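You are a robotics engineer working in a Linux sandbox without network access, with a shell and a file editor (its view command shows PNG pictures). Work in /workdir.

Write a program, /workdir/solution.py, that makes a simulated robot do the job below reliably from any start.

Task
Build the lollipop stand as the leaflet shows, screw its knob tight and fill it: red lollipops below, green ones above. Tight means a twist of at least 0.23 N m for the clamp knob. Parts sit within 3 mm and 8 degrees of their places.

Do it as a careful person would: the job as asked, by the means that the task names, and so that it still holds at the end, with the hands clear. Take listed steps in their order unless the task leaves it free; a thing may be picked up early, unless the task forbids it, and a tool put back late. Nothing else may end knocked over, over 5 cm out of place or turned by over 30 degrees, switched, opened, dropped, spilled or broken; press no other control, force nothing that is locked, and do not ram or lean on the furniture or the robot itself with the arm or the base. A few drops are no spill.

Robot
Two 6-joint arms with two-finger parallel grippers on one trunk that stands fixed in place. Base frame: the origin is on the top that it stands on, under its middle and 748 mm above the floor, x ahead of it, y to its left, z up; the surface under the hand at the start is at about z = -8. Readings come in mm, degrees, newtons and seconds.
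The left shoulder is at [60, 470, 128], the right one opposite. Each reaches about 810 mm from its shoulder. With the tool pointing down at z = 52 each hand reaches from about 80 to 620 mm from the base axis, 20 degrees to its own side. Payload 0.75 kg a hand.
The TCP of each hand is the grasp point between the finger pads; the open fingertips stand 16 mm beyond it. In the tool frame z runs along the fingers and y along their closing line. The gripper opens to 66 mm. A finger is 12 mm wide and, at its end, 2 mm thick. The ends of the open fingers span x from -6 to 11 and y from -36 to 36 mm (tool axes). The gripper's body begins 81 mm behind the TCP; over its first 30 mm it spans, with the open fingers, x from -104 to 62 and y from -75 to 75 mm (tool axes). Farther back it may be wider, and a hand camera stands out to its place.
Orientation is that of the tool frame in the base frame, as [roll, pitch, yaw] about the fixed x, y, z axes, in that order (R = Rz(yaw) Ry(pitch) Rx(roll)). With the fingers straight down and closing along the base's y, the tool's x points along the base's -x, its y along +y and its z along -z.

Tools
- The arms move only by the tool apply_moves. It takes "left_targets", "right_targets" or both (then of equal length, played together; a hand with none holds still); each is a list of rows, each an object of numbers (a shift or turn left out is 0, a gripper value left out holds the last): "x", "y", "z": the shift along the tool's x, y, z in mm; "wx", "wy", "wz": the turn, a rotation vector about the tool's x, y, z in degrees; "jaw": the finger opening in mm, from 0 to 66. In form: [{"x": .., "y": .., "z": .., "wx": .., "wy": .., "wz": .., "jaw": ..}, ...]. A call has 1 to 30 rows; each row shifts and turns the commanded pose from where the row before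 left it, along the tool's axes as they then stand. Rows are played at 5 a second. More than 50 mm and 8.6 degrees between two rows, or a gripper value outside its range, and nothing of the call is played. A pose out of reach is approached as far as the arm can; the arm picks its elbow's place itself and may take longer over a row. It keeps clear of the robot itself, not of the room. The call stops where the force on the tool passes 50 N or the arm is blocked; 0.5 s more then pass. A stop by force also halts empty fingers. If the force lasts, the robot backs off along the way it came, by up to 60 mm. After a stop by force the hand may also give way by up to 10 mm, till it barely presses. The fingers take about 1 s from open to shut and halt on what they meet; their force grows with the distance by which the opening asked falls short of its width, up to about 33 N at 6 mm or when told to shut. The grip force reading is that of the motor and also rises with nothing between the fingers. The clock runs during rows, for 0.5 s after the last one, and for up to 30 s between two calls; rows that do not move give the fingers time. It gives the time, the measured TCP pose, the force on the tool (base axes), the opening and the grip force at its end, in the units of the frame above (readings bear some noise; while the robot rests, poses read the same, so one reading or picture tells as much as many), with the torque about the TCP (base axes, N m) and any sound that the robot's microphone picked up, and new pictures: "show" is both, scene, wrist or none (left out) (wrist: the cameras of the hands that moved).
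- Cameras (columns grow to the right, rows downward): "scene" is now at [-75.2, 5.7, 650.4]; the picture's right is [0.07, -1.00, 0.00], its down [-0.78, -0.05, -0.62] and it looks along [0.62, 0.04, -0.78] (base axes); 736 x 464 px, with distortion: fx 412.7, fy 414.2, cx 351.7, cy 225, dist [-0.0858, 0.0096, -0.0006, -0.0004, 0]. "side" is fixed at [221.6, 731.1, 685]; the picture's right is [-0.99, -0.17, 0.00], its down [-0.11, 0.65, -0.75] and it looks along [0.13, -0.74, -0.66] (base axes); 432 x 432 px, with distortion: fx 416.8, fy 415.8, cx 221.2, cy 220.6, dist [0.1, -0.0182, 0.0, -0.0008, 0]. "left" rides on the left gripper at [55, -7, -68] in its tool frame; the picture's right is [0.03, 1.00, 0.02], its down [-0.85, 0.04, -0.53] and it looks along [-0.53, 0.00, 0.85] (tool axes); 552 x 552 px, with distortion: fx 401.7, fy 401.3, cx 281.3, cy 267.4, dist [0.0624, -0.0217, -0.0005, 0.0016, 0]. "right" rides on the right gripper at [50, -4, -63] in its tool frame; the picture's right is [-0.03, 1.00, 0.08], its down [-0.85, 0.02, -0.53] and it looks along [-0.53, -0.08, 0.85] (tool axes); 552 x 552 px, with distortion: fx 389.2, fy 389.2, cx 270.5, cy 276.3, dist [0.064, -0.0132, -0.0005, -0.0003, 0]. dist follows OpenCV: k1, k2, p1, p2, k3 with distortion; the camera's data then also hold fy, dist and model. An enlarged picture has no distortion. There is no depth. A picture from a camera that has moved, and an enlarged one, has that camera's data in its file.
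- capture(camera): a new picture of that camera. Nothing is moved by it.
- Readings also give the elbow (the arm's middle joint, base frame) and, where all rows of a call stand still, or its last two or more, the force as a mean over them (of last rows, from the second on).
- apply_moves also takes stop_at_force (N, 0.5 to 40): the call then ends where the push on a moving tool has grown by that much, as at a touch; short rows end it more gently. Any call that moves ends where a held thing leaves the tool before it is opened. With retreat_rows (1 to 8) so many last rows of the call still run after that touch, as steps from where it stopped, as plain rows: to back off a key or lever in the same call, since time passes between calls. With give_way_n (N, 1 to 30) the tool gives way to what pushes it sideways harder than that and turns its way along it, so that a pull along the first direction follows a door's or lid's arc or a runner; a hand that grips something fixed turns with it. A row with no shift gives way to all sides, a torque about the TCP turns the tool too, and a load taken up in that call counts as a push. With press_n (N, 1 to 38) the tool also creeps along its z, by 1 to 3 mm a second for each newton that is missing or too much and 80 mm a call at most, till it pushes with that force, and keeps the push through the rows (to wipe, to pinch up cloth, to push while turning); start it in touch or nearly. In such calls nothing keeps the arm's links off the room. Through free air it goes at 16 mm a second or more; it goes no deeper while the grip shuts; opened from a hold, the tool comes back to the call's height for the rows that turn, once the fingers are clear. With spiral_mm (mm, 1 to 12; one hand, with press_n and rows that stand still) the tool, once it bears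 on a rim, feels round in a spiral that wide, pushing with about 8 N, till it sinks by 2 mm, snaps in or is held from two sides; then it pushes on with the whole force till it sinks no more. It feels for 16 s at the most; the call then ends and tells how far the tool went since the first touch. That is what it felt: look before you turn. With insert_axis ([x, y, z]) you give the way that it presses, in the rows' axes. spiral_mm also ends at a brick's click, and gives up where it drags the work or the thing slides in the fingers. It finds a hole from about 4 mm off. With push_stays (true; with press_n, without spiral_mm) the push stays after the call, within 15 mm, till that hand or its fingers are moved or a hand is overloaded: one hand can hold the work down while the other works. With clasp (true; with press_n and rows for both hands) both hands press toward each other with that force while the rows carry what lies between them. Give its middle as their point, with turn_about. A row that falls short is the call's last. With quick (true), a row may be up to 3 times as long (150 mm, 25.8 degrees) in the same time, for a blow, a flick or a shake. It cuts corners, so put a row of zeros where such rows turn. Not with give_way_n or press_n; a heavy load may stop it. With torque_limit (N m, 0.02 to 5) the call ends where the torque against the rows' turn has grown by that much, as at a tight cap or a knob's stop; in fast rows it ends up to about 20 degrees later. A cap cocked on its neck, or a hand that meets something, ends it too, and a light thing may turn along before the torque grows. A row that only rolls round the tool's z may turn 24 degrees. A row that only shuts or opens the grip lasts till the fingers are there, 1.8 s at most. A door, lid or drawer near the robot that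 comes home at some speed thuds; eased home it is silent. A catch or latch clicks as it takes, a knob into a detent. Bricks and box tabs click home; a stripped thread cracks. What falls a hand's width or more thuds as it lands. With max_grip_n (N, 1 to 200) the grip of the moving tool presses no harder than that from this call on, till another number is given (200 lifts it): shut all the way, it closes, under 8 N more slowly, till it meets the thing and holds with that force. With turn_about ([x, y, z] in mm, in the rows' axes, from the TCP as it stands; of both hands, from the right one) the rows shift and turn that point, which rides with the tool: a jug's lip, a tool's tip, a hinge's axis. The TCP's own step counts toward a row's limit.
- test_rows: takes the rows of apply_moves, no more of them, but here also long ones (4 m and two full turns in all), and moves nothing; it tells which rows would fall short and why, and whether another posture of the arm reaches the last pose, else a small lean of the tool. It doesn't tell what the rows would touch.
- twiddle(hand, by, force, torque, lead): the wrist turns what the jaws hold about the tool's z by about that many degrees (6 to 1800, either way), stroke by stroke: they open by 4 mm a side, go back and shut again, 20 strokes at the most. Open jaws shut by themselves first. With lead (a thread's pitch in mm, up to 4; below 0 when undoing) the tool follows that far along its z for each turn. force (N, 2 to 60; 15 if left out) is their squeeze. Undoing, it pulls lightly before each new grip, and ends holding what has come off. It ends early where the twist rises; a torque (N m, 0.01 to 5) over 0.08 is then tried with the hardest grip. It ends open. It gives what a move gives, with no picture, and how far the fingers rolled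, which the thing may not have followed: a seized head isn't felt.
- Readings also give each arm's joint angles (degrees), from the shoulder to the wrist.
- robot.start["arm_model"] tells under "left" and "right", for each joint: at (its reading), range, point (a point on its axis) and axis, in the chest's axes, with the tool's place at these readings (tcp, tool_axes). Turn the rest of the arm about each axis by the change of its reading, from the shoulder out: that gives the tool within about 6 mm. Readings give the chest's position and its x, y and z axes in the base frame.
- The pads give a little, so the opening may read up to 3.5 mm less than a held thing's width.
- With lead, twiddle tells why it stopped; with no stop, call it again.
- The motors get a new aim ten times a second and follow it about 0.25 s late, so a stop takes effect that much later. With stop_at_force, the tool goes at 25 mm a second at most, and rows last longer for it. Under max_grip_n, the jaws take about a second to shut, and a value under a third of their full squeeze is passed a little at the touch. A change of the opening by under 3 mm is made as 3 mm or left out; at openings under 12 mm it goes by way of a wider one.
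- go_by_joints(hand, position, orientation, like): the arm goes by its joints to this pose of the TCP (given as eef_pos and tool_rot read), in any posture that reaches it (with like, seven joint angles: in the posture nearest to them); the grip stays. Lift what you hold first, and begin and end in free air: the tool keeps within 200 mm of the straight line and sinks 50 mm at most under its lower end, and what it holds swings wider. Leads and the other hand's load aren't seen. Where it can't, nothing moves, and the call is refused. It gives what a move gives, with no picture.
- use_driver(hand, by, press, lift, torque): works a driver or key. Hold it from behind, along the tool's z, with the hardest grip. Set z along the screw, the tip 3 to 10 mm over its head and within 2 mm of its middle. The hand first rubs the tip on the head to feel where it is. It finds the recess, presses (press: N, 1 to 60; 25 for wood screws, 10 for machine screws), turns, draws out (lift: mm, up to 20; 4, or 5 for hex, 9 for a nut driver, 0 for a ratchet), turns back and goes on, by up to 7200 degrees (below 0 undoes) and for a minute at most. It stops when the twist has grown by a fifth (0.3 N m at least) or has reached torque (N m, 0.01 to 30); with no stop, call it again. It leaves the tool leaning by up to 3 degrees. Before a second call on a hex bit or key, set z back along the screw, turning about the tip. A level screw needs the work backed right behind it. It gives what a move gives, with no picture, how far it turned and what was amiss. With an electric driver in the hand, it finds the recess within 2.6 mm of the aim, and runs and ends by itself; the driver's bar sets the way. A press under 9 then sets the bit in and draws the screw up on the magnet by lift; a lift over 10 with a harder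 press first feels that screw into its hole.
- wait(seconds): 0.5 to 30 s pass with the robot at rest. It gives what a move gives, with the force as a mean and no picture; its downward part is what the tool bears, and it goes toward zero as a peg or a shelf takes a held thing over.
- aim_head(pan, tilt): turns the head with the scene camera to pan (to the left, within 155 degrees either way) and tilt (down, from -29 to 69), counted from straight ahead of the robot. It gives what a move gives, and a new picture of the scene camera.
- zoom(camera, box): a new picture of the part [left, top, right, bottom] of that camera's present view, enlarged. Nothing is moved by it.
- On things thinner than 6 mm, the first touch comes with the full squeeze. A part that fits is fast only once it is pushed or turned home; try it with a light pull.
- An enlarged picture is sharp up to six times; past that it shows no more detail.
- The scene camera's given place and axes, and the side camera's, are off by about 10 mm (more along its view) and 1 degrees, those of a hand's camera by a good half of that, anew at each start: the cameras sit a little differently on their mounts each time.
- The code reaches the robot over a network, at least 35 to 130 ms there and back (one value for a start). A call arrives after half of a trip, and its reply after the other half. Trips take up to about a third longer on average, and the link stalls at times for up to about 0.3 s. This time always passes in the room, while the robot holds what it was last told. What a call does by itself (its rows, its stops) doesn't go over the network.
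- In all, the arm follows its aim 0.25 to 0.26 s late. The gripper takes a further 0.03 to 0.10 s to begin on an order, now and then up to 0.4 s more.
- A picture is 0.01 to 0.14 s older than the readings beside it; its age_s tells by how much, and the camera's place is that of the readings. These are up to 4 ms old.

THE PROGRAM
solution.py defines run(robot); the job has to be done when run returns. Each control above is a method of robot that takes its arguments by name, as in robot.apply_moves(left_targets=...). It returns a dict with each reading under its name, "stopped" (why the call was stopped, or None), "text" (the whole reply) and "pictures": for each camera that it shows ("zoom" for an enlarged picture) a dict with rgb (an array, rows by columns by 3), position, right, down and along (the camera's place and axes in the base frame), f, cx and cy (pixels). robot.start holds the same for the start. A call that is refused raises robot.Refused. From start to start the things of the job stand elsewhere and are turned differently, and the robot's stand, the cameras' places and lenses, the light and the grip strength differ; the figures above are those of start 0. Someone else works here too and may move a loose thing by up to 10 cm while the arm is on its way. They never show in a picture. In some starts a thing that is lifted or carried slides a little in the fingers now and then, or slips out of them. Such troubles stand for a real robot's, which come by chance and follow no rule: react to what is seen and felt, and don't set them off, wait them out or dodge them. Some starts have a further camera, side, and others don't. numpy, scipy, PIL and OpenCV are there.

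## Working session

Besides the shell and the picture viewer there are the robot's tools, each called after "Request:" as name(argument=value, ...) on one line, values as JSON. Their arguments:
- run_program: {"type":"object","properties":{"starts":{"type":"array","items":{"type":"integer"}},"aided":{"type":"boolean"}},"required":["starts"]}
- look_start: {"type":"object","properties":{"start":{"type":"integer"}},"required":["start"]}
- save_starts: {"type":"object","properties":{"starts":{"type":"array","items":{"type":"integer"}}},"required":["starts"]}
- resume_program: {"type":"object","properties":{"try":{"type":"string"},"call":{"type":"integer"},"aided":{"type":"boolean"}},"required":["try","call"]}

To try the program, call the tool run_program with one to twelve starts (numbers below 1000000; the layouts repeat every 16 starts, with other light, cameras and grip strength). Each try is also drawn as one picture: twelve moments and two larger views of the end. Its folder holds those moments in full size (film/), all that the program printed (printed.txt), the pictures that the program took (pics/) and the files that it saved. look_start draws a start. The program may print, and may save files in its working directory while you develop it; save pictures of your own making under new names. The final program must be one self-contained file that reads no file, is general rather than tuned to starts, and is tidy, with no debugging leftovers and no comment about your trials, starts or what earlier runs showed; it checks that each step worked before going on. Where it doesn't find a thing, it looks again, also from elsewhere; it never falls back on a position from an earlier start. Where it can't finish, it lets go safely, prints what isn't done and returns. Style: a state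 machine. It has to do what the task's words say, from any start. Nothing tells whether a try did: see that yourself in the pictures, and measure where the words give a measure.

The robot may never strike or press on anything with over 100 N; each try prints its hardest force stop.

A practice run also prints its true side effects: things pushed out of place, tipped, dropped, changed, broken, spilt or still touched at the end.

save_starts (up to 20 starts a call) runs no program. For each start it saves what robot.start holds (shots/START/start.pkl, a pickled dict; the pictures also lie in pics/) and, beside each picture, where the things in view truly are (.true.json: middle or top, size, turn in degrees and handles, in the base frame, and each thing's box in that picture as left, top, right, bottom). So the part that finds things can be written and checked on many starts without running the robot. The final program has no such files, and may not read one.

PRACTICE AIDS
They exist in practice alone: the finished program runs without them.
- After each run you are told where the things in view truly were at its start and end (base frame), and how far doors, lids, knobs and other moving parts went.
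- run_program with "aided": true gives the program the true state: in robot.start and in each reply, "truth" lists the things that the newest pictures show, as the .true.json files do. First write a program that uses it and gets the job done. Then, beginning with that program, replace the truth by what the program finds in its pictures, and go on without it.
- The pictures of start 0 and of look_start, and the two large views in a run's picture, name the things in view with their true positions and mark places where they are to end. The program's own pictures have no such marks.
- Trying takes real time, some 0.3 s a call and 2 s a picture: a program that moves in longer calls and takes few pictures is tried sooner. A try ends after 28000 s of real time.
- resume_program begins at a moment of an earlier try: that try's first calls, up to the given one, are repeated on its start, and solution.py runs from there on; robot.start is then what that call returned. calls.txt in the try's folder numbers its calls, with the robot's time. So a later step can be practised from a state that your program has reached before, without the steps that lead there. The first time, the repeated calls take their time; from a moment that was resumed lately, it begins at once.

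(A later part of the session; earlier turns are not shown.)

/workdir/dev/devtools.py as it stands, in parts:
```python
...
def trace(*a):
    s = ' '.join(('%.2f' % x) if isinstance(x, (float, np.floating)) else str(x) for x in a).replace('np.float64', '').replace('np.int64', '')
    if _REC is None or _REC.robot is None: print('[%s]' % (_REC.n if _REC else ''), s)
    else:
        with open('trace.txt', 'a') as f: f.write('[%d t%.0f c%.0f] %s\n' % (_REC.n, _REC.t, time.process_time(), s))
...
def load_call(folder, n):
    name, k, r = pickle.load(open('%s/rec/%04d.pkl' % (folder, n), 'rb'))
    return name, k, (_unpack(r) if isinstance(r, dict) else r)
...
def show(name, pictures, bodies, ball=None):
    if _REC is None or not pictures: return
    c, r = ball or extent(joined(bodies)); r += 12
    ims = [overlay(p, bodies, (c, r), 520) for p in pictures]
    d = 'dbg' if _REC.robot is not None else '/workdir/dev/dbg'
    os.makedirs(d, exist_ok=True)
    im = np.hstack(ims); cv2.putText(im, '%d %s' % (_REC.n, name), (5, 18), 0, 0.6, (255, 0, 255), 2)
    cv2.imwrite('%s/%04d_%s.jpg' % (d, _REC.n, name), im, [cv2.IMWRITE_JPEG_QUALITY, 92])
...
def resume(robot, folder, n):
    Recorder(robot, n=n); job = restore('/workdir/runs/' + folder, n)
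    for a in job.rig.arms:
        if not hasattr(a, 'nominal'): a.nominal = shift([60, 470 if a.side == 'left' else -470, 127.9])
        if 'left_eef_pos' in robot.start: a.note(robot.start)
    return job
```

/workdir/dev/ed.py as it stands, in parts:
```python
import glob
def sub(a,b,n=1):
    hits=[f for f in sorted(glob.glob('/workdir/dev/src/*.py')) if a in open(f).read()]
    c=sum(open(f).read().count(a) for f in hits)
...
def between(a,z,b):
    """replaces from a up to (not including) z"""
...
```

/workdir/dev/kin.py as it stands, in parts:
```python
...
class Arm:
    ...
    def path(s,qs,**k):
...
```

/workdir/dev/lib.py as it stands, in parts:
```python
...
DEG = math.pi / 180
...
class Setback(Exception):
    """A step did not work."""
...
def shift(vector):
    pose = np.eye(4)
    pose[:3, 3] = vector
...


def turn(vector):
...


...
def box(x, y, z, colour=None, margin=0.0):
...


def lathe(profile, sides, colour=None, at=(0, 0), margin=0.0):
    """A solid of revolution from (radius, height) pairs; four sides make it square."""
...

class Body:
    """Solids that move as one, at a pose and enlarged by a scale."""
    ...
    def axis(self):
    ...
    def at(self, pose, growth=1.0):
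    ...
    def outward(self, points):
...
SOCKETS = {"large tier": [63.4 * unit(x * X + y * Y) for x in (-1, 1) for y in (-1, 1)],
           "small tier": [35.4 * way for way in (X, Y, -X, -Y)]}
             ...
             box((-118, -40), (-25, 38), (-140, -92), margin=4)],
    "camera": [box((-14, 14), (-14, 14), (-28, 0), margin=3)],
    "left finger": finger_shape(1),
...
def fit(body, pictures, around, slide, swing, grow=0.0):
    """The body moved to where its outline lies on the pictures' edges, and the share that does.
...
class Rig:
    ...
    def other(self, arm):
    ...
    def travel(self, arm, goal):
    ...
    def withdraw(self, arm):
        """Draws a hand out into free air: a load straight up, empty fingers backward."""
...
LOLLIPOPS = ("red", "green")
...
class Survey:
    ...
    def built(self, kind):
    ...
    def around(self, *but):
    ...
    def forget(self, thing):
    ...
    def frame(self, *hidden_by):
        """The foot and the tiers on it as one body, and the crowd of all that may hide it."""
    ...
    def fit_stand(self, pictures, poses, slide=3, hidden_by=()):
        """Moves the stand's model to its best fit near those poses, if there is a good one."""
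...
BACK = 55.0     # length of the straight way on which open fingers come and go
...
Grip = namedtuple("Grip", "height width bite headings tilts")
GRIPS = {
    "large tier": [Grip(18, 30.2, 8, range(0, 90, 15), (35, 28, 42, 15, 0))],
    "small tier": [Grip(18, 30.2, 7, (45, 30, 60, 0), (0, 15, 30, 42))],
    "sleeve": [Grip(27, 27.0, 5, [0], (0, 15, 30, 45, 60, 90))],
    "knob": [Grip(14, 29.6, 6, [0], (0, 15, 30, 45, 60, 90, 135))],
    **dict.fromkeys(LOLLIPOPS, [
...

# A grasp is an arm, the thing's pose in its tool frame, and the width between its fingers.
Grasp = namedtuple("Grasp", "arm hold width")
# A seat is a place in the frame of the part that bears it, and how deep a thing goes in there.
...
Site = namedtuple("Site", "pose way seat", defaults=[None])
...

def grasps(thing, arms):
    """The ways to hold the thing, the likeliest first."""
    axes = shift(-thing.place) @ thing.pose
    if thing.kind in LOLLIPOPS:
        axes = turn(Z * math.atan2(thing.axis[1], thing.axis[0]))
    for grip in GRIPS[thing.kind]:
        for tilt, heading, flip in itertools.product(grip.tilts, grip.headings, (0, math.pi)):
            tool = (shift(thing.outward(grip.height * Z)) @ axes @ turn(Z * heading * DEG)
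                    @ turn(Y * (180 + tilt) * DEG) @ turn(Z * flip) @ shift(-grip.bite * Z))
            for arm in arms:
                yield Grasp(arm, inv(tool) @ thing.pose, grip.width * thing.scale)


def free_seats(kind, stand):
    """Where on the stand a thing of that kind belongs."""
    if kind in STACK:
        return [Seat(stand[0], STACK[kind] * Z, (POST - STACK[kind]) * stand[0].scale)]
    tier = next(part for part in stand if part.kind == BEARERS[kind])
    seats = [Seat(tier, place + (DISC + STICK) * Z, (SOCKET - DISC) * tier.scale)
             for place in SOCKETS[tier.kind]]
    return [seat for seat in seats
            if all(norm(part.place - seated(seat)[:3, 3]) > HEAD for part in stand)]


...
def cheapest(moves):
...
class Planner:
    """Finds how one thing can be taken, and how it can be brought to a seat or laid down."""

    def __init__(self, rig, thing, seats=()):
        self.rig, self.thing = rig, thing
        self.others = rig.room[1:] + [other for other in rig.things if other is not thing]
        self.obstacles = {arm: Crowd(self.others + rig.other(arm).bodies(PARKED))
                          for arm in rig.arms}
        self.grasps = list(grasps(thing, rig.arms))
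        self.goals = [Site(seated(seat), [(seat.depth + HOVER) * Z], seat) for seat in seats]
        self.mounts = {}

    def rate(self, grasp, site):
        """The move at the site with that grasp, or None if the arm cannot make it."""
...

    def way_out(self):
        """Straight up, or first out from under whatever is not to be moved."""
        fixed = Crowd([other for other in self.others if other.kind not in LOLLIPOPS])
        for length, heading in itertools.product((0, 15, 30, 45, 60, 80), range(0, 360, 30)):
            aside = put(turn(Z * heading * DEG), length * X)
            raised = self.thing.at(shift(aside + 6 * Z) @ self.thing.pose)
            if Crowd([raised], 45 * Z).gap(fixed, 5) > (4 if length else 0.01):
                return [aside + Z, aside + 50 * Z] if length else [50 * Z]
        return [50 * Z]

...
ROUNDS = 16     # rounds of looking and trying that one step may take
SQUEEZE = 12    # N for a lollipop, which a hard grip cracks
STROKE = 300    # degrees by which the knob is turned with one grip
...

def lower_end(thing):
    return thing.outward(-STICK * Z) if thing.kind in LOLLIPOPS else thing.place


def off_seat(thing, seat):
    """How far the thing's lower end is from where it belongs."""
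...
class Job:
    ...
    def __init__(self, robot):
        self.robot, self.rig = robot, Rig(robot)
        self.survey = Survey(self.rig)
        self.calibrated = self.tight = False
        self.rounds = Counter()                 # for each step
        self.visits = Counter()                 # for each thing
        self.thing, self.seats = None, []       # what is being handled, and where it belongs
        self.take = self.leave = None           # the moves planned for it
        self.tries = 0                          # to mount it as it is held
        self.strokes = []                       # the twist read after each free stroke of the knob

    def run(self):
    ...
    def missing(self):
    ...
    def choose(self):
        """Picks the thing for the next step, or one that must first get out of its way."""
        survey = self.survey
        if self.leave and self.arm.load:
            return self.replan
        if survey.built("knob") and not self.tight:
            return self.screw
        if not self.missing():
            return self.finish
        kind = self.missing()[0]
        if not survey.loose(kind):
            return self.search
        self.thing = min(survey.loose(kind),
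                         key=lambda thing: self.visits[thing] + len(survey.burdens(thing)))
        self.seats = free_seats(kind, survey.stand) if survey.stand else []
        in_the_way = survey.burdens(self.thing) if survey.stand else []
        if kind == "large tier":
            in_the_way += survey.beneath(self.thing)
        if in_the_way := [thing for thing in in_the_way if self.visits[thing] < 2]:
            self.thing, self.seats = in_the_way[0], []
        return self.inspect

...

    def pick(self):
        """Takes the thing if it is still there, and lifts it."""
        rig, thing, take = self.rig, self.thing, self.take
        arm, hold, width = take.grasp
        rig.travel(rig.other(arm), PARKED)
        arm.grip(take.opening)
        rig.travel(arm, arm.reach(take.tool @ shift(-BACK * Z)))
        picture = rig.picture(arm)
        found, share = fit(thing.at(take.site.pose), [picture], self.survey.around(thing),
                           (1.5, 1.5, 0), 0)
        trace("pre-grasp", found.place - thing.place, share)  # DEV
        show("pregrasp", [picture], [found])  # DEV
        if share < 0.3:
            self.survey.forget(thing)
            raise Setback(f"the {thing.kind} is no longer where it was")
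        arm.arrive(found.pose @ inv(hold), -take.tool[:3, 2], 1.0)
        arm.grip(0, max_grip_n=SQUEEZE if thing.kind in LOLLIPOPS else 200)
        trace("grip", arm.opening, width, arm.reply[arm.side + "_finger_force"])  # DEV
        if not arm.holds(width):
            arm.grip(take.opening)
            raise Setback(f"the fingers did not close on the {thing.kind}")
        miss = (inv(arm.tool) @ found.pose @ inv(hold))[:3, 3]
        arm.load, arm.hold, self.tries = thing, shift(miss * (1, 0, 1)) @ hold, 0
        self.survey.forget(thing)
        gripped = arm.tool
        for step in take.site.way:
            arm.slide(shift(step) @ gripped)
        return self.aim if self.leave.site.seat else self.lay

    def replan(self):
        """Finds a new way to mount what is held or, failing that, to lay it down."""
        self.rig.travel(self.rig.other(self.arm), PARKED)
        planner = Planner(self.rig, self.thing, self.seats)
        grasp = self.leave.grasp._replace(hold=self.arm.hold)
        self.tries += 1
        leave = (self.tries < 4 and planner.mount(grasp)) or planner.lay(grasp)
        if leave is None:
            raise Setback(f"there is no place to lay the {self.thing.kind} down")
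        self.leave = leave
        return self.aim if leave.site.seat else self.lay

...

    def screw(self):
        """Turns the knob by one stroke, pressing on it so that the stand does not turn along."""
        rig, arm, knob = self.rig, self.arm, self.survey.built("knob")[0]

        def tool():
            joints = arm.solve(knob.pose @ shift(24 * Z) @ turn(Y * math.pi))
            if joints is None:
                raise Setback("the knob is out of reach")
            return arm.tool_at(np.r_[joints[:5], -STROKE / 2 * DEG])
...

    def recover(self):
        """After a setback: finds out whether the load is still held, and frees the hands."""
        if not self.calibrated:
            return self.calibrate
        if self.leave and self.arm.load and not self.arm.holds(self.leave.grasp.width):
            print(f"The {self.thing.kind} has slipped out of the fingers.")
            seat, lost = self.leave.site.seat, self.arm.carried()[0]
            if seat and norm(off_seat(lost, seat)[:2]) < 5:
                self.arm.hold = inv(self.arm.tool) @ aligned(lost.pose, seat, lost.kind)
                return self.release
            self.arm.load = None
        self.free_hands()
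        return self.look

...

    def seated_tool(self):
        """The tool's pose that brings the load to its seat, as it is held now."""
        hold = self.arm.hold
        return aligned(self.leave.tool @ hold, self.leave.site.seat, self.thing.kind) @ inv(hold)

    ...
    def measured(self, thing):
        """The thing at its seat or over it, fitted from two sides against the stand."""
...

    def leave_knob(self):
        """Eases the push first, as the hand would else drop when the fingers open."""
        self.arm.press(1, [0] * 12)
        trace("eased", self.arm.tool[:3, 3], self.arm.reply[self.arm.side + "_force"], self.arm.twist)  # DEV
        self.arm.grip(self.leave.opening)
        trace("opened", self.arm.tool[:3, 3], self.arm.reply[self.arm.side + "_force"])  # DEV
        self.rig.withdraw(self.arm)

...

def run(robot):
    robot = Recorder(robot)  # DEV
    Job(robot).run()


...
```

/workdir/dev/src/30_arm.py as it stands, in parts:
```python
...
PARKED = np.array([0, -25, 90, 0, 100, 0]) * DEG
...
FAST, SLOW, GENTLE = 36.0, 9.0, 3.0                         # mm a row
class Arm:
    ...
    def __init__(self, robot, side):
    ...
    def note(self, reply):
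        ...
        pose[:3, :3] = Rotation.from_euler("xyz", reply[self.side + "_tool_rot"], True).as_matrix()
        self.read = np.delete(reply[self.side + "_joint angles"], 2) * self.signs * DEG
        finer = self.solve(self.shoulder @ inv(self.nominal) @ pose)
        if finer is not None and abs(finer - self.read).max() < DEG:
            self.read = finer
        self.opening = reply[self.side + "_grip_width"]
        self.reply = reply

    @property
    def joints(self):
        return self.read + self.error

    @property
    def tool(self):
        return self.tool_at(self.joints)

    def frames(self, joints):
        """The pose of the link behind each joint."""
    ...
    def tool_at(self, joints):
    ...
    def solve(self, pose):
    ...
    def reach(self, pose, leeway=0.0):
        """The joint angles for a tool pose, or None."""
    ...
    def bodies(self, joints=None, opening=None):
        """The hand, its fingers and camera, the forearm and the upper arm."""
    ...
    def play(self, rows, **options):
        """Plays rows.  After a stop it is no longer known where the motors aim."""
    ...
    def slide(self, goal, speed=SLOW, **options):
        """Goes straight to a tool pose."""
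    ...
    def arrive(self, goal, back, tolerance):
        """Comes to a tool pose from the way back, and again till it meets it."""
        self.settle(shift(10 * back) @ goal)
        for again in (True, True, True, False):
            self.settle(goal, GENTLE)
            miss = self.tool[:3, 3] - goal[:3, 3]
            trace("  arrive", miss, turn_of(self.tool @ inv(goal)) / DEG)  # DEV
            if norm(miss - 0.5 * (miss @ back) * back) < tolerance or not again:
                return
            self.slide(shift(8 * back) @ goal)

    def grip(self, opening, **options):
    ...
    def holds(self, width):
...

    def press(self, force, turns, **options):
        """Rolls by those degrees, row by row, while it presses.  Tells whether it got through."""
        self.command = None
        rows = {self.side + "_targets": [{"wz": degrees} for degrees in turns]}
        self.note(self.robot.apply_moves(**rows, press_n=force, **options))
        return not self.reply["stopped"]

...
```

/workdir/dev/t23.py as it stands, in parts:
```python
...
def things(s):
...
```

```bash
cd /workdir/dev; cp -r src old/src_1320; cat > /tmp/e.py <<'EOF'
from ed import *
# --- arm
between('    def press(self, force, turns, **options):', '    @property\n    def twist', '''    def roll(self, turned):
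        """Turns the last joint alone."""
        self.play([{"wz": turned / DEG}])
        self.command = self.command @ turn(Z * turned)

''')
sub('''            if norm(miss - 0.5 * (miss @ back) * back) < tolerance or not again:
                return
            self.slide(shift(8 * back) @ goal)
''', '''            if norm(miss - 0.5 * (miss @ back) * back) < tolerance * lenience:
                return
            self.slide(shift(8 * back) @ goal)
        raise Setback(f"the {self.side} hand does not get to its place")
''')
sub('for again in (True, True, True, False):', 'for lenience in (1, 1, 1.5, 3):')
sub('''    "camera": [box((-14, 14)''', '''    "turning hand": [lathe([(28, 5), (62, 60), (62, 95)], 12), lathe([(85, 85), (128, 110), (128, 250)], 12)],
    "camera": [box((-14, 14)''')
# --- planner
between('def grasps(thing, arms):', 'def free_seats', '''def grasps(thing, grip, arms, place=0 * Z):
    """The ways to hold the thing with a grip on its axis or at a place beside it."""
    axes = shift(-thing.place) @ thing.pose @ turn(Z * math.atan2(place[1], place[0]))
    if thing.kind in LOLLIPOPS:
        axes = turn(Z * math.atan2(thing.axis[1], thing.axis[0]))
    for tilt, heading, flip in itertools.product(grip.tilts, grip.headings, (0, math.pi)):
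        tool = (shift(thing.outward(place + grip.height * Z)) @ axes @ turn(Z * heading * DEG)
                @ turn(Y * (180 + tilt) * DEG) @ turn(Z * flip) @ shift(-grip.bite * Z))
        for arm in arms:
            yield Grasp(arm, inv(tool) @ thing.pose, grip.width * thing.scale)


''')
sub('''    def __init__(self, rig, thing, seats=()):
        self.rig, self.thing = rig, thing
        self.others = rig.room[1:] + [other for other in rig.things if other is not thing]
''', '''    def __init__(self, rig, thing, seats=(), more=()):
        self.rig, self.thing = rig, thing
        self.others = [other for other in (*rig.room[1:], *rig.things, *more) if other is not thing]
''')
sub('self.grasps = list(grasps(thing, rig.arms))', 'self.grasps = [grasp for grip in GRIPS[thing.kind] for grasp in grasps(thing, grip, rig.arms)]')
sub('''
# A grasp is an arm''', '''SOCKET_GRIP = Grip(18, 12.4, 9, (0, 25, -25, 50, -50), (45, 35, 55))

# A grasp is an arm''')
sub('''    def way_out(self):''', '''    def steadying(self, arm):
        """The move by which the arm holds the thing, a tier, by a socket, or None."""
        return cheapest(self.rate(grasp, Site(self.thing.pose, [0 * Z]))
                        for place in SOCKETS[self.thing.kind]
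                        for grasp in grasps(self.thing, SOCKET_GRIP, [arm], place))

    def way_out(self):''')
# --- job
between('SQUEEZE = 12', '\n\ndef lower_end', '''SQUEEZE = 5     # N for a lollipop, which a hard grip spoils
STROKE = 300 * DEG      # by which the knob is turned with one grip
TIGHT = 0.23    # N m that the task asks for
''')
sub('''        self.strokes = []                       # the twist read after each free stroke of the knob
''', '''        self.twists = []                        # as read while the knob turned freely
        self.jammed = False                     # whether the knob has got stiff too high up
''')
sub('''            return self.screw
        if not self.missing():''', '''            return self.steady
        if not self.missing():''')
between('    def pick(self):', '    def replan(self):', '''    def pick(self):
        """Takes the thing and lifts it."""
        thing, take, arm = self.thing, self.take, self.take.grasp.arm
        arm.hold = self.close_on(thing, take)
        arm.load, self.tries = thing, 0
        self.survey.forget(thing)
        gripped = arm.tool
        for step in take.site.way:
            arm.slide(shift(step) @ gripped)
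        return self.aim if self.leave.site.seat else self.lay

''')
between('    def screw(self):', '    def recover(self):', '''    def steady(self):
        """Holds the stand by a socket, so that it cannot turn along with the knob."""
        tier, knob = (self.survey.built(kind)[0] for kind in ("large tier", "knob"))
        ghosts = [Body("turning hand", knob.pose), *self.arm.bodies(self.over_knob(0))[4:]]
        move = Planner(self.rig, tier, more=ghosts).steadying(self.rig.other(self.arm))
        if move is None:
            raise Setback("the free hand cannot hold the stand")
        self.close_on(tier, move)
        self.twists = []
        return self.unscrew if self.jammed else self.screw

    def unscrew(self):
        """Turns a jammed knob back by one stroke."""
        self.grip_knob(STROKE / 2)
        for _ in range(20):
            self.arm.roll(-STROKE / 20)
        self.jammed = False
        return self.screw

    def screw(self):
        """Turns the knob by one stroke, or till the twist rises."""
        arm = self.arm
        self.grip_knob(-STROKE / 2)
        while arm.joints[5] < STROKE / 2:
            arm.roll(STROKE / 20)
            self.twists.append(arm.twist)
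            if arm.twist > min(np.median(self.twists), 0.1) + 0.15:
                trace("stiff", np.array(self.twists[-20:]))  # DEV
                return self.tighten
        trace("stroke", np.array(self.twists[-20:]), arm.tool[:3, 3], arm.reply[arm.side + "_force"], self.rig.other(arm).tool[:3, 3])  # DEV
        if len(self.twists) > 12 * 20:
            raise Setback("the knob turns without getting tight")
        return self.screw

    def tighten(self):
        """Turns the knob on in small steps, till the twist stays well over what is asked."""
        arm, twists = self.arm, [0, 0, 0]
        friction = np.clip(np.median(self.twists), 0, 0.1)
        self.grip_knob(-STROKE / 4)
        while len(twists) < 30 and min(twists[-3:]) < 1.6 * TIGHT and twists[-1] < 2.5 * TIGHT:
            arm.roll((3 if twists[-1] < 1.6 * TIGHT else 1) * DEG)
            twists.append(arm.twist - friction)
            self.rig.other(arm).note(arm.reply); trace("twist", twists[-1], arm.joints[5] / DEG, arm.tool[:3, 3], arm.reply[arm.side + "_force"], self.rig.other(arm).tool[:3, 3], arm.reply[self.rig.other(arm).side + "_force"])  # DEV
        arm.roll(-4 * DEG)
        self.twist = max(map(min, zip(twists, twists[1:], twists[2:])))
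        return self.check_knob if self.twist > 1.2 * TIGHT else self.screw

    def check_knob(self):
        """Lets go of the stand, and checks that the knob has come down on the small tier."""
        self.open_up(self.arm)
        self.open_up(self.rig.other(self.arm))
        knob = self.survey.built("knob")[0]
        gap = off_seat(self.measured(knob), self.leave.site.seat)[2]
        trace("knob gap", gap, self.twist, len(self.twists))  # DEV
        self.jammed = gap > 3
        if self.jammed:
            raise Setback("the knob is stiff before it is down")
        print(f"The knob is tight with a twist of {self.twist:.2f} N m.")
        self.tight = True
        return self.look

''')
sub('''        self.jammed = False                     # whether''', '''        self.twist = 0.0                        # what the knob has borne
        self.jammed = False                     # whether''')
sub('''    def seated_tool(self):''', '''    def close_on(self, thing, move):
        """Grips the thing if it is still there.  Gives its pose in the tool frame."""
        rig, (arm, hold, width) = self.rig, move.grasp
        rig.travel(rig.other(arm), PARKED)
        arm.grip(move.opening)
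        rig.travel(arm, arm.reach(move.tool @ shift(-BACK * Z)))
        picture = rig.picture(arm)
        found, share = fit(thing.at(move.site.pose), [picture], self.survey.around(thing),
                           (1.5, 1.5, 0), 0)
        trace("pre-grasp", found.place - thing.place, share)  # DEV
        show("pregrasp", [picture], [found])  # DEV
        if share < 0.3:
            raise Setback(f"the {thing.kind} is no longer where it was")
        arm.arrive(found.pose @ inv(hold), -move.tool[:3, 2], 1.0)
        arm.grip(0, max_grip_n=SQUEEZE if thing.kind in LOLLIPOPS else 200)
        trace("grip", arm.opening, width, arm.reply[arm.side + "_finger_force"])  # DEV
        if not arm.holds(width):
            arm.grip(move.opening)
            raise Setback(f"the fingers did not close on the {thing.kind}")
        miss = (inv(arm.tool) @ found.pose @ inv(hold))[:3, 3]
        return shift(miss * (1, 0, 1)) @ hold

    def over_knob(self, height, roll=0.0):
        """The joint angles with which the hand is that far over its grip on the knob."""
        knob = self.survey.built("knob")[0]
        joints = self.arm.solve(knob.pose @ shift((24 + height) * Z) @ turn(Y * math.pi))
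        if joints is None:
            raise Setback("the knob is out of reach")
        return np.r_[joints[:5], roll]

    def grip_knob(self, roll):
        """Takes a new grip on the knob, and bears down on it lightly."""
        rig, arm = self.rig, self.arm
        self.open_up(arm)
        arm.grip(self.leave.opening)
        rig.travel(arm, self.over_knob(35, roll))
        picture = rig.picture(arm)
        if not self.survey.fit_stand([picture], [self.survey.stand[0].pose], 2):
            raise Setback("the stand is no longer where it was")
        show("screw", [picture], self.survey.stand)  # DEV
        arm.arrive(arm.tool_at(self.over_knob(0, roll)), Z, 1.0)
        arm.grip(0, max_grip_n=200)
        if not arm.holds(self.leave.grasp.width):
            raise Setback("the fingers did not close on the knob")
        arm.slide(shift(-4 * Z) @ arm.tool, GENTLE)

    def seated_tool(self):''')
between('    def leave_knob(self):', '\n\ndef run(robot)', '''    def open_up(self, arm):
        """Frees a hand that holds on to something or is near things."""
        if not arm.load and arm.reply[arm.side + "_finger_force"] > 3:
            arm.grip(arm.opening + 12)
        self.rig.withdraw(arm)

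    def free_hands(self):
        for arm in sorted(self.rig.arms, key=lambda arm: -arm.tool[2, 3]):
            self.open_up(arm)
''')
EOF
python3 /tmp/e.py 2>&1 || PYTHONPATH=. python3 /tmp/e.py; grep -n "STATE screw" ../runs/018_start{0,11,3,7}/trace.txt | awk -F: '!s[$1]++'; grep -n -B6 -m1 "STATE screw" ../runs/018_start11/trace.txt
```

```text
Traceback (most recent call last):
  File "/tmp/e.py", line 1, in <module>
    from ed import *
ModuleNotFoundError: No module named 'ed'
../runs/018_start0/trace.txt:238:[386 t701 c38] STATE screw
../runs/018_start11/trace.txt:254:[395 t687 c39] STATE screw
../runs/018_start3/trace.txt:224:[367 t686 c35] STATE screw
../runs/018_start7/trace.txt:256:[405 t698 c36] STATE screw
248-[391 t678 c38]   refit 0.53 0.53
249-[391 t678 c38] measured [-0.53 -0.52  0.1 ] [-0.  0.  0.] 3 0.53
250-[391 t678 c38] mounted knob [-0.18  0.25  7.56] [-0.   -0.01  1.  ]
251-[391 t678 c38] STATE look
252-[395 t687 c38] stand [0.27 0.36 0.  ] 0.29 0.55
253-[395 t687 c39] STATE choose
254:[395 t687 c39] STATE screw
```

```bash
cd /workdir/dev; cat >> devtools.py <<'EOF'
def resume_any(robot, moments):
    """moments: (folder, n); picks the one whose recorded readings are those of robot.start"""
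    def miss(m):
        n = m[1]
        while 'left_eef_pos' not in (r := load_call('/workdir/runs/' + m[0], n)[2]): n -= 1
        s = robot.start if 'left_eef_pos' in robot.start else robot.test_rows(left_targets=[{'x': 0}])
        return sum(norm(np.subtract(r[k], s[k])) for k in ('left_eef_pos', 'right_eef_pos')) if 'left_eef_pos' in s else 0
    here = os.path.basename(os.getcwd()).split('_')[-1]
    moments = [m for m in moments if m[0].split('_')[-1] == here]
    return resume(robot, *(moments[0] if len(moments) == 1 else min(moments, key=miss)))
EOF
cat > res2.sh <<'EOF'
#!/bin/bash
# res2.sh "[(FOLDER, N), ...]" [code]
cd /workdir/dev; python3 build.py dev "def run(robot):
    job = resume_any(robot, $1)
    $2
    job.run()
$3"
EOF
chmod +x res2.sh; ./res2.sh "[('018_start11',395),('018_start0',386),('018_start7',405)]" "job.resume='steady'; job.twists=[]; job.jammed=False; job.twist=0; job.rig.arms[0].command=job.rig.arms[1].command=None" "def checkpoint(job):
    if job.resume in ('choose','recover'): raise SystemExit"; tail -8 ../solution.py; cat build.py
```

```text
2226 lines
    return resume(robot, *(moments[0] if len(moments) == 1 else min(moments, key=miss)))

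def run(robot):
    job = resume_any(robot, [('018_start11',395),('018_start0',386),('018_start7',405)])
    job.resume='steady'; job.twists=[]; job.jammed=False; job.twist=0; job.rig.arms[0].command=job.rig.arms[1].command=None
    job.run()
def checkpoint(job):
    if job.resume in ('choose','recover'): raise SystemExit
"""build.py final | dev [experiment.py] [resume FOLDER N]"""
import glob,sys,re
src=''.join(open(f).read() for f in sorted(glob.glob('/workdir/dev/src/*.py')))
a=sys.argv[1:]
if a[0]=='final':
    out=''.join(l for l in src.splitlines(True) if '# DEV' not in l).rstrip()+'\n'
else:
    out=src+'\n\n'+open('/workdir/dev/devtools.py').read()
    open('/workdir/dev/lib.py','w').write(out)
    if a[0]=='lib': sys.exit()
    for x in a[1:]:
        if x.endswith('.py'): out+=open('/workdir/dev/'+x).read()
        else: out+='\n'+x+'\n'
compile(out,'solution.py','exec')
open('/workdir/solution.py','w').write(out)
print(len(out.splitlines()),'lines')
```

Request:
resume_program(try="018_start11", call=395, aided=true)

```text
start 11: the program ran to its end; ended at 1082 s after 277 calls; force stops 0; side effects: ls large is still touched; picture: runs/023_start11/film.png
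truly, at the start (base frame, mm): large tier middle [225.0, 312.0, 6.0], turned 157.0 degrees; small tier middle [287.0, -226.0, 6.0], turned 81.0 degrees; spacer sleeve middle [110.0, -146.0, 13.0], turned -164.0 degrees; red lollipop middle [199.0, -17.0, 1.0], turned -121.0 degrees; green lollipop middle [443.0, 96.0, 27.0], turned 167.0 degrees; green lollipop middle [447.0, 104.0, 10.0], turned -100.0 degrees; red lollipop middle [486.0, 63.0, 1.0], turned 69.0 degrees; green lollipop middle [491.0, -132.0, 1.0], turned 23.0 degrees; red lollipop middle [537.0, -379.0, 1.0], turned -93.0 degrees; green lollipop middle [451.0, -288.0, 5.0], turned 146.0 degrees; red lollipop middle [286.0, -386.0, 1.0], turned 119.0 degrees; clamp knob middle [330.0, -305.0, 6.0], turned -108.0 degrees; lollipop stand foot middle [314.0, -18.0, 65.0], turned -55.0 degrees; lollipop holder middle [427.0, -184.0, 10.0], turned -92.0 degrees; lollipop holder middle [432.0, 191.0, 10.0], turned -75.0 degrees; leaflet middle [677.0, 51.0, 119.0], turned -81.0 degrees
truly, at the end (base frame, mm): large tier middle [314.0, -20.0, 43.0], turned 127.0 degrees; small tier middle [315.0, -20.0, 108.0], turned 124.0 degrees; spacer sleeve middle [314.0, -19.0, 76.0], turned -129.0 degrees; red lollipop middle [199.0, -17.0, 1.0], turned -121.0 degrees; green lollipop middle [443.0, 96.0, 27.0], turned 167.0 degrees; green lollipop middle [447.0, 104.0, 10.0], turned -100.0 degrees; red lollipop middle [486.0, 63.0, 1.0], turned 69.0 degrees; green lollipop middle [491.0, -132.0, 1.0], turned 23.0 degrees; red lollipop middle [537.0, -379.0, 1.0], turned -93.0 degrees; green lollipop middle [451.0, -288.0, 5.0], turned 146.0 degrees; red lollipop middle [286.0, -386.0, 1.0], turned 119.0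 degrees; clamp knob middle [314.0, -19.0, 134.0], turned 83.0 degrees; lollipop stand foot middle [314.0, -19.0, 65.0], turned -55.0 degrees; lollipop holder middle [427.0, -184.0, 10.0], turned -92.0 degrees; lollipop holder middle [432.0, 191.0, 10.0], turned -75.0 degrees; leaflet middle [677.0, 51.0, 119.0], turned -81.0 degrees
Setback in tighten: the right hand does not get to its place
```

```bash
cd /workdir/dev; cut -c1-250 ../runs/023_start11/trace.txt | grep -v STATE
```

```text
[402 t700 c1] pre-grasp [-1.37 -0.56  0.  ] 0.63
[404 t705 c1]   arrive [-0.15 -0.15  0.6 ] [0.08 0.06 0.08]
[405 t706 c1] grip 11.00 11.95 32.60
[409 t716 c1] stand [-0.31  0.95  0.  ] 0.97 0.53
[411 t720 c1]   arrive [-0.71  0.19  1.04] [0.25 0.   0.04]
[434 t741 c1] stroke [-0.    0.03  0.01  0.05  0.01  0.03  0.04  0.02  0.08  0.07  0.01  0.04  0.02  0.02  0.03  0.02  0.03  0.    0.03  0.02] [312.32 -22.38 145.22] [0.6, 1.2, 0.8] [246.44 -10.87  54.24]
[440 t758 c2] stand [0.02 0.11 0.  ] -0.28 0.54
[442 t762 c2]   arrive [-0.74  0.37 -2.49] [-0.07 -0.05  0.02]
[444 t766 c2]   arrive [ 0.66 -0.14  0.61] [-0.01 -0.15  0.14]
[467 t786 c2] stroke [ 0.03  0.01  0.06 -0.    0.05  0.04  0.03  0.06 -0.02  0.01  0.05  0.02  0.03  0.04  0.03  0.02  0.02  0.06  0.04  0.02] [312.72 -22.09 144.42] [0.5, 1.1, 0.6] [246.44 -10.87  54.24]
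[473 t803 c2] stand [ 0.2  -0.14  0.  ] -0.21 0.52
[475 t807 c2]   arrive [-0.04 -0.38  2.02] [-0.02  0.08  0.07]
[477 t811 c2]   arrive [0.37 0.11 1.62] [-0.16  0.12  0.08]
[499 t830 c3] stroke [ 0.04 -0.02  0.07  0.04  0.05  0.06  0.03 -0.01 -0.01  0.04  0.08  0.03  0.02  0.02  0.07  0.03  0.01  0.02  0.    0.02] [312.32 -22.   144.19] [-0.6, -0.8, 0.2] [246.44 -10.87  54.24]
[505 t847 c3] stand [ 0.15 -0.09  0.  ] 0.04 0.51
[507 t851 c3]   arrive [-0.69 -0.09 -1.27] [-0.17  0.34 -0.01]
[530 t872 c3] stroke [ 0.03  0.05  0.04  0.03  0.03 -0.01  0.05  0.08  0.01  0.05  0.07  0.01  0.06  0.01  0.05  0.01  0.02  0.02  0.    0.03] [312.5  -22.8  139.21] [-3.5, -5.8, 0.3] [246.44 -10.87  54.24]
[536 t889 c3] stand [0.24 0.07 0.  ] 0.03 0.53
[538 t893 c4]   arrive [-0.14 -0.97 -0.97] [-0.03  0.08 -0.31]
[540 t897 c4]   arrive [-0.13 -0.37 -1.08] [ 0.02 -0.01 -0.11]
[563 t918 c4] stroke [ 0.04  0.02  0.    0.05  0.    0.05  0.03  0.03  0.06  0.05  0.08 -0.02  0.    0.02  0.02  0.02  0.03  0.05  0.02  0.05] [312.71 -22.51 141.29] [2.1, 3.2, 2.2] [246.44 -10.87  54.24]
[569 t935 c4] stand [ 0.16 -0.27  0.  ] -0.25 0.54
[571 t939 c4]   arrive [-0.52 -2.09  1.33] [-0.16  0.12 -0.17]
[573 t942 c4]   arrive [ 0.02  0.19 -0.38] [ 0.16 -0.05 -0.08]
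[596 t963 c4] stroke [ 0.05 -0.    0.07 -0.01  0.06 -0.    0.03  0.04  0.01  0.06  0.03  0.05  0.06  0.06  0.03  0.01  0.01  0.02  0.02  0.02] [312.72 -22.59 143.52] [-0.9, -1.4, 0.7] [246.44 -10.87  54.24]
[602 t980 c4] stand [-0.1  -0.18  0.  ] -0.03 0.54
[604 t984 c5]   arrive [ 0.41 -0.42  3.92] [ 0.43 -0.35 -0.27]
[606 t987 c5]   arrive [-1.03 -1.91 -2.26] [-0.07  0.17  0.02]
[608 t990 c5]   arrive [-2.07 -4.1  -4.98] [-1.17  0.71 -0.36]
[610 t994 c5]   arrive [-0.54 -2.12 -3.29] [-0.7   0.27  0.23]
[633 t1015 c5] stroke [0.05 0.02 0.03 0.01 0.03 0.08 0.04 0.04 0.02 0.04 0.06 0.03 0.01 0.01 0.01 0.   0.04 0.04 0.03 0.04] [312.07 -24.79 138.31] [-4.1, -7.8, -0.1] [246.44 -10.87  54.24]
[639 t1032 c5] stand [-0.3  -0.77  0.  ] -0.16 0.54
[641 t1037 c5]   arrive [-0.12 -1.44  1.03] [-0.16  0.12 -0.15]
[643 t1040 c5]   arrive [-0.02 -1.04 -1.37] [-0.02  0.08  0.13]
[645 t1043 c5]   arrive [-0.83 -1.43  0.32] [-0.25  0.07  0.14]
[647 t1046 c5]   arrive [-0.63 -1.24 -0.08] [-0.2  -0.01 -0.16]
[658 t1057 c5] stiff [0.04 0.06 0.03 0.01 0.01 0.01 0.   0.04 0.04 0.03 0.04 0.05 0.09 0.12 0.11 0.09 0.1  0.11 0.14 0.22]
[663 t1065 c6] stand [ 0.29 -0.64  0.  ] -0.38 0.59
[665 t1070 c6]   arrive [1.02 0.49 3.04] [ 0.77 -0.44 -0.19]
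[667 t1073 c6]   arrive [-1.45 -1.9  -6.57] [-0.69  0.51 -0.12]
[669 t1076 c6]   arrive [-1.44 -2.19 -2.57] [-0.62  0.44 -0.1 ]
[671 t1080 c6]   arrive [-1.74 -1.78 -3.56] [-0.27  0.36 -0.01]
[672 t1082 c6] SETBACK the right hand does not get to its place
```

View /workdir/runs/023_start11/film.png

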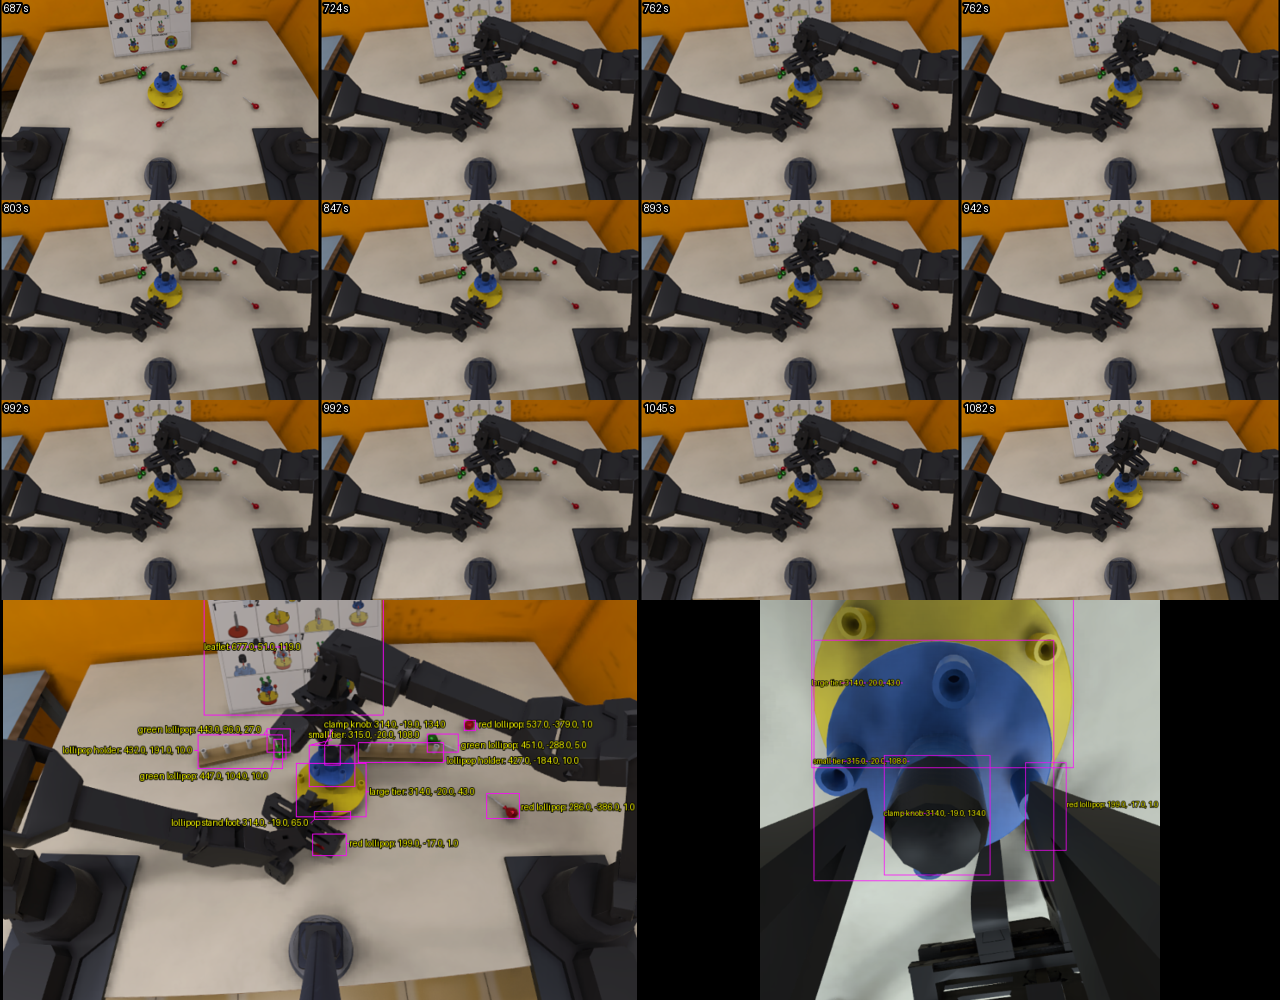

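```bash
cd /workdir/dev; cat t19.py | head -30; for s in 11 0 7; do awk '/STATE screw/{f=1} /STATE tighten/{f=0} f' ../runs/018_start$s/trace.txt | grep arrive | cut -c1-60 | head -14; echo; done; cat ../runs/018_start*/trace.txt | grep arrive | python3 -c "
import sys,re,numpy as np
R=[];prev=-9;k=0
for l in sys.stdin:
    n=int(l[1:].split()[0]); v=np.array(re.findall(r'\[([^\]]*)\]',l)[1].split(),float)
    k=k+1 if n==prev+2 else 0; prev=n; R.append((k,np.linalg.norm(v)))
R=np.array(R)
for k in range(4): e=R[R[:,0]==k,1]; print(k,len(e),np.percentile(e,[50,90,99]).round(2))"
```

```text
import sys,lib
from lib import *
f='/workdir/runs/'+sys.argv[1]; n=int(sys.argv[2]); hi=int(sys.argv[3])
R=lib.Recorder(None,f,n); job=lib.restore(f,n)
cmd={a.side:a.command for a in job.rig.arms}
for m in range(n+1,hi+1):
    nm,k,r=lib.load_call(f,m)
    for a in job.rig.arms:
        if nm=='go_by_joints' and k['hand']==a.side:
            P=shift(k['position']); P[:3,:3]=Rotation.from_euler('xyz',k['orientation'],True).as_matrix(); cmd[a.side]=P
        rows=k.get(a.side+'_targets')
        if rows and cmd[a.side] is not None:
            for row in rows:
                cmd[a.side]=cmd[a.side]@shift([row.get(c,0) for c in 'xyz'])@turn(np.array([row.get('w'+c,0) for c in 'xyz'])*DEG)
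            a.note(r); c=a.solve(cmd[a.side])
            print(m,a.side,'q',a.read/DEG,'c-q',(c-a.read)/DEG,'w',a.weight(a.joints)[1:3],'F',r[a.side+'_force'])
[401 t702 c39]   arrive [-2.46  0.11  1.24] [-0.14  0.07 -0.
[403 t705 c39]   arrive [-0.41 -0.65 -2.95] [-0.1  -0.06  0.
[405 t708 c39]   arrive [-1.27 -2.55 -0.7 ] [-0.61  0.46 -0.
[407 t712 c39]   arrive [-1.05 -1.06 -1.24] [-0.31  0.17  0.
[421 t755 c39]   arrive [-1.11  0.07  5.49] [ 0.69 -0.29  0.
[423 t758 c39]   arrive [-1.   -1.82 -1.14] [-0.32 -0.05  0.
[425 t761 c39]   arrive [-0.97 -2.19 -2.95] [-0.48  0.27  0.
[427 t765 c39]   arrive [-2.08 -2.3  -2.65] [-0.83  0.47  0.
[441 t807 c40]   arrive [-1.94 -0.79  1.05] [ 0.26 -0.04  0.
[443 t811 c40]   arrive [-1.81 -1.95 -1.52] [-0.45  0.14 -0.
[445 t814 c40]   arrive [-0.77 -1.27 -3.19] [-0.4   0.22 -0.
[447 t818 c40]   arrive [-1.15 -1.92 -4.52] [-0.4   0.22 -0.

[391 t711 c38]   arrive [ 0.41  0.26 -1.66] [ 0.49  0.16 -0.
[405 t752 c39]   arrive [-0.01 -1.03  0.06] [ 0.17 -0.21 -0.
[407 t755 c39]   arrive [ 0.9  -0.53  0.18] [-0.23 -0.19  0.
[409 t758 c39]   arrive [ 0.01  0.86 -1.02] [-0.11  0.1  -0.
[411 t762 c39]   arrive [0.3  0.47 0.97] [-0.02  0.    0.16]
[425 t802 c39]   arrive [-0.08  0.55  0.47] [0.09 0.09 0.04]
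[439 t842 c40]   arrive [ 0.45 -0.14  0.67] [-0.13 -0.19  0.
[453 t883 c40]   arrive [-0.12 -0.59  0.47] [0.09 0.1  0.05]
[467 t923 c41]   arrive [-0.05 -0.21 -0.22] [-0.12 -0.09  0.
[481 t964 c41]   arrive [-0.15  0.27 -2.53] [ 0.07 -0.1   0.
[483 t968 c41]   arrive [0.15 0.47 0.97] [-0.02 -0.   -0.1 ]
[497 t1008 c41]   arrive [ 0.86 -0.56  1.77] [ 0.07 -0.1   0
[499 t1011 c41]   arrive [-0.73  0.64 -1.34] [ 0.18 -0.01  0
[501 t1014 c41]   arrive [ 0.57 -0.06  0.88] [-0.13 -0.1  -0

[410 t708 c36]   arrive [0.38 0.69 2.31] [-0.11  0.02 -0.07]
[412 t711 c36]   arrive [ 0.41 -0.12 -0.66] [-0.09  0.12 -0.
[426 t755 c37]   arrive [-0.19 -0.33 -1.49] [-0.2   0.03 -0.
[440 t798 c37]   arrive [ 0.27 -0.05 -0.71] [-0.   -0.09 -0.
[454 t841 c38]   arrive [-0.67 -0.01  0.42] [-0.08  0.02  0.
[467 t883 c38]   arrive [ 1.09 -0.02  2.09] [-0.2  -0.07  0.
[469 t886 c38]   arrive [-0.97 -0.2   0.  ] [ 0.1  -0.1  -0.
[483 t929 c38]   arrive [0.54 0.11 0.63] [0.01 0.01 0.03]
[497 t972 c39]   arrive [ 0.98 -0.74 -0.32] [ 0.01 -0.2   0.
[499 t976 c39]   arrive [-0.62  2.17 -0.32] [ 0.    0.21 -0.
[501 t979 c39]   arrive [ 1.57 -1.17  2.46] [-0.54 -0.13 -0.
[503 t982 c39]   arrive [ 0.15 -0.58  0.5 ] [0.24 0.19 0.16]
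[517 t1027 c39]   arrive [ 1.29 -0.14  0.17] [-0.12 -0.18 -0
[519 t1030 c39]   arrive [-0.79 -0.25 -0.97] [ 0.05 -0.    0

0 338 [ 1.61  5.29 84.87]
1 226 [ 1.74  6.66 36.69]
2 179 [ 1.99 14.58 37.31]
3 135 [ 2.6  23.94 37.73]
```

```bash
cd /workdir/dev; export OMP_NUM_THREADS=1; grep STATE ../runs/023_start11/trace.txt | tail -4; python3 t19.py 023_start11 596 612 | cut -c1-200;  python3 t19.py 023_start11 658 672 | cut -c1-200
```

```text
[596 t963 c4] STATE screw
[633 t1015 c5] STATE screw
[658 t1057 c5] STATE tighten
[672 t1082 c6] STATE recover
597 right q [ 60.98  33.62  57.12  -1.41  88.72 166.2 ] c-q [ 0.09  0.19 -2.58  0.02  1.4  -0.35] w [8.65 4.03] F [1.0, 1.3, 0.2]
598 right q [ 61.01  33.54  51.52  -1.41  94.4  166.19] c-q [ 0.09  0.61 -2.84 -0.09  1.16 -0.3 ] w [8.63 4.01] F [-7.5, -13.9, -5.2]
599 right q [ 60.97  33.58  51.45  -1.24  94.57 166.17] c-q [ 0.13  0.57 -2.76 -0.26  0.98 -0.27] w [8.63 4.01] F [2.5, 6.6, 3.3]
600 right q [ 60.85  33.56  51.23  -1.27  95.26 -16.27] c-q [ 0.12  0.52 -3.14 -0.08  1.28 -0.45] w [8.89 4.27] F [-5.6, -11.1, -4.9]
601 right q [  60.87   33.8    49.91   -1.36   96.18 -148.57] c-q [ 0.1   0.94 -3.56 -0.01  1.73 -0.48] w [8.65 4.01] F [1.8, 3.2, 3.2]
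603 right q [  60.86   33.83   55.38   -1.34   91.49 -148.87] c-q [ 0.25  0.21 -2.24 -0.07  0.82 -0.18] w [8.66 4.02] F [4.2, 7.3, 3.8]
604 right q [  60.94   33.81   55.41   -1.48   90.28 -148.67] c-q [ 0.25  0.58 -2.54 -0.06  0.74 -0.36] w [8.68 4.04] F [-2.2, -5.5, 0.2]
605 right q [  60.94   33.79   54.9    -1.2    91.45 -148.99] c-q [ 0.23  1.03 -3.63  0.    1.56 -0.26] w [8.66 4.03] F [-7.4, -13.1, -4.1]
606 right q [  60.92   33.92   56.4    -1.29   89.87 -148.97] c-q [ 0.19  0.86 -2.75 -0.2   1.29 -0.01] w [8.67 4.03] F [0.5, 0.6, 3.2]
607 right q [  61.     34.12   54.96   -1.42   91.65 -148.93] c-q [ 0.21  1.01 -3.69 -0.14  1.78  0.01] w [8.68 4.02] F [-7.7, -13.5, -5.0]
608 right q [  60.93   34.42   56.07   -1.36   90.93 -148.59] c-q [ 0.1   0.67 -2.42  0.01  0.65 -0.41] w [8.7  4.01] F [-1.6, -4.0, 2.0]
609 right q [  60.94   34.19   54.51   -1.36   91.77 -149.19] c-q [ 0.28  0.35 -3.23 -0.16  1.35 -0.23] w [8.69 4.02] F [-5.7, -8.9, -5.0]
610 right q [  60.95   34.49   55.61   -1.51   90.68 -149.16] c-q [ 0.24  0.56 -1.96 -0.02  0.58  0.02] w [8.71 4.02] F [1.4, 3.4, 4.6]
611 right q [  61.07   34.41   56.12   -1.39   90.06 -149.22] c-q [ 0.11  0.64 -2.47 -0.14  1.21  0.08] w [8.71 4.02] F [1.5, 4.2, 5.6]
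612 right q [  61.07   34.08   56.71   -1.37   89.44 -149.21] c-q [ 0.18  0.35 -1.41  0.02  0.51 -0.2 ] w [8.69 4.03] F [5.8, 9.6, 11.9]
659 right q [ 61.09  33.4   57.52  -1.49  88.47 -15.08] c-q [ 0.08  0.2  -1.73  0.09  0.99  0.85] w [8.9 4.3] F [-5.5, -10.8, -4.4]
660 right q [ 61.1   33.28  52.4   -1.5   93.71 -15.01] c-q [ 0.13  0.62 -3.29 -0.03  1.53 -0.58] w [8.88 4.29] F [-6.5, -13.2, -5.3]
661 right q [ 61.06  33.28  52.39  -1.33  93.87 -15.03] c-q [ 0.17  0.62 -3.28 -0.2   1.37 -0.56] w [8.88 4.28] F [1.1, 1.8, 1.9]
662 right q [ 60.82  33.38  50.74  -1.37  95.86 -73.53] c-q [ 0.09  1.03 -3.86  0.01  1.78 -0.52] w [8.77 4.17] F [-6.4, -10.3, -4.2]
664 right q [ 60.82  33.3   55.82  -1.34  91.27 -73.6 ] c-q [ 0.18  0.39 -2.1  -0.02  0.76 -0.45] w [8.78 4.18] F [2.7, 4.9, 3.8]
665 right q [ 60.82  33.46  56.19  -1.39  89.51 -73.79] c-q [ 0.22  0.73 -2.5  -0.05  1.22 -0.47] w [8.81 4.2 ] F [1.8, 3.6, 4.0]
666 right q [ 60.91  33.72  55.4   -1.34  91.27 -73.81] c-q [ 0.21  0.9  -3.57 -0.02  1.81 -0.53] w [8.81 4.18] F [-7.3, -13.9, -4.1]
667 right q [ 60.89  34.21  56.73  -1.3   89.96 -73.8 ] c-q [ 0.05  0.38 -2.51 -0.18  1.28 -0.55] w [8.85 4.18] F [3.0, 5.0, 4.6]
668 right q [ 60.9   33.87  54.59  -1.36  92.24 -73.74] c-q [ 0.09 -1.16 -2.76 -0.22  1.03 -0.69] w [8.82 4.18] F [-0.9, 0.6, -5.3]
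669 right q [ 60.88  34.04  56.25  -1.33  90.51 -73.82] c-q [ 0.08  0.42 -2.04 -0.16  0.92 -0.61] w [8.83 4.18] F [1.3, 1.9, 4.6]
670 right q [ 60.9   34.08  54.99  -1.46  91.66 -74.13] c-q [ 0.11  0.25 -3.16 -0.16  1.42 -0.36] w [8.84 4.18] F [-5.3, -10.6, -5.3]
671 right q [ 60.89  33.78  56.89  -1.22  89.79 -73.9 ] c-q [ 0.09 -0.67 -2.68 -0.15  1.46 -0.31] w [8.82 4.18] F [8.6, 15.9, 2.7]
672 right q [ 60.88  34.11  54.82  -1.47  92.12 -73.85] c-q [ 0.11  0.56 -2.99 -0.27  1.28 -0.53] w [8.83 4.17] F [-8.3, -13.9, -4.3]
```

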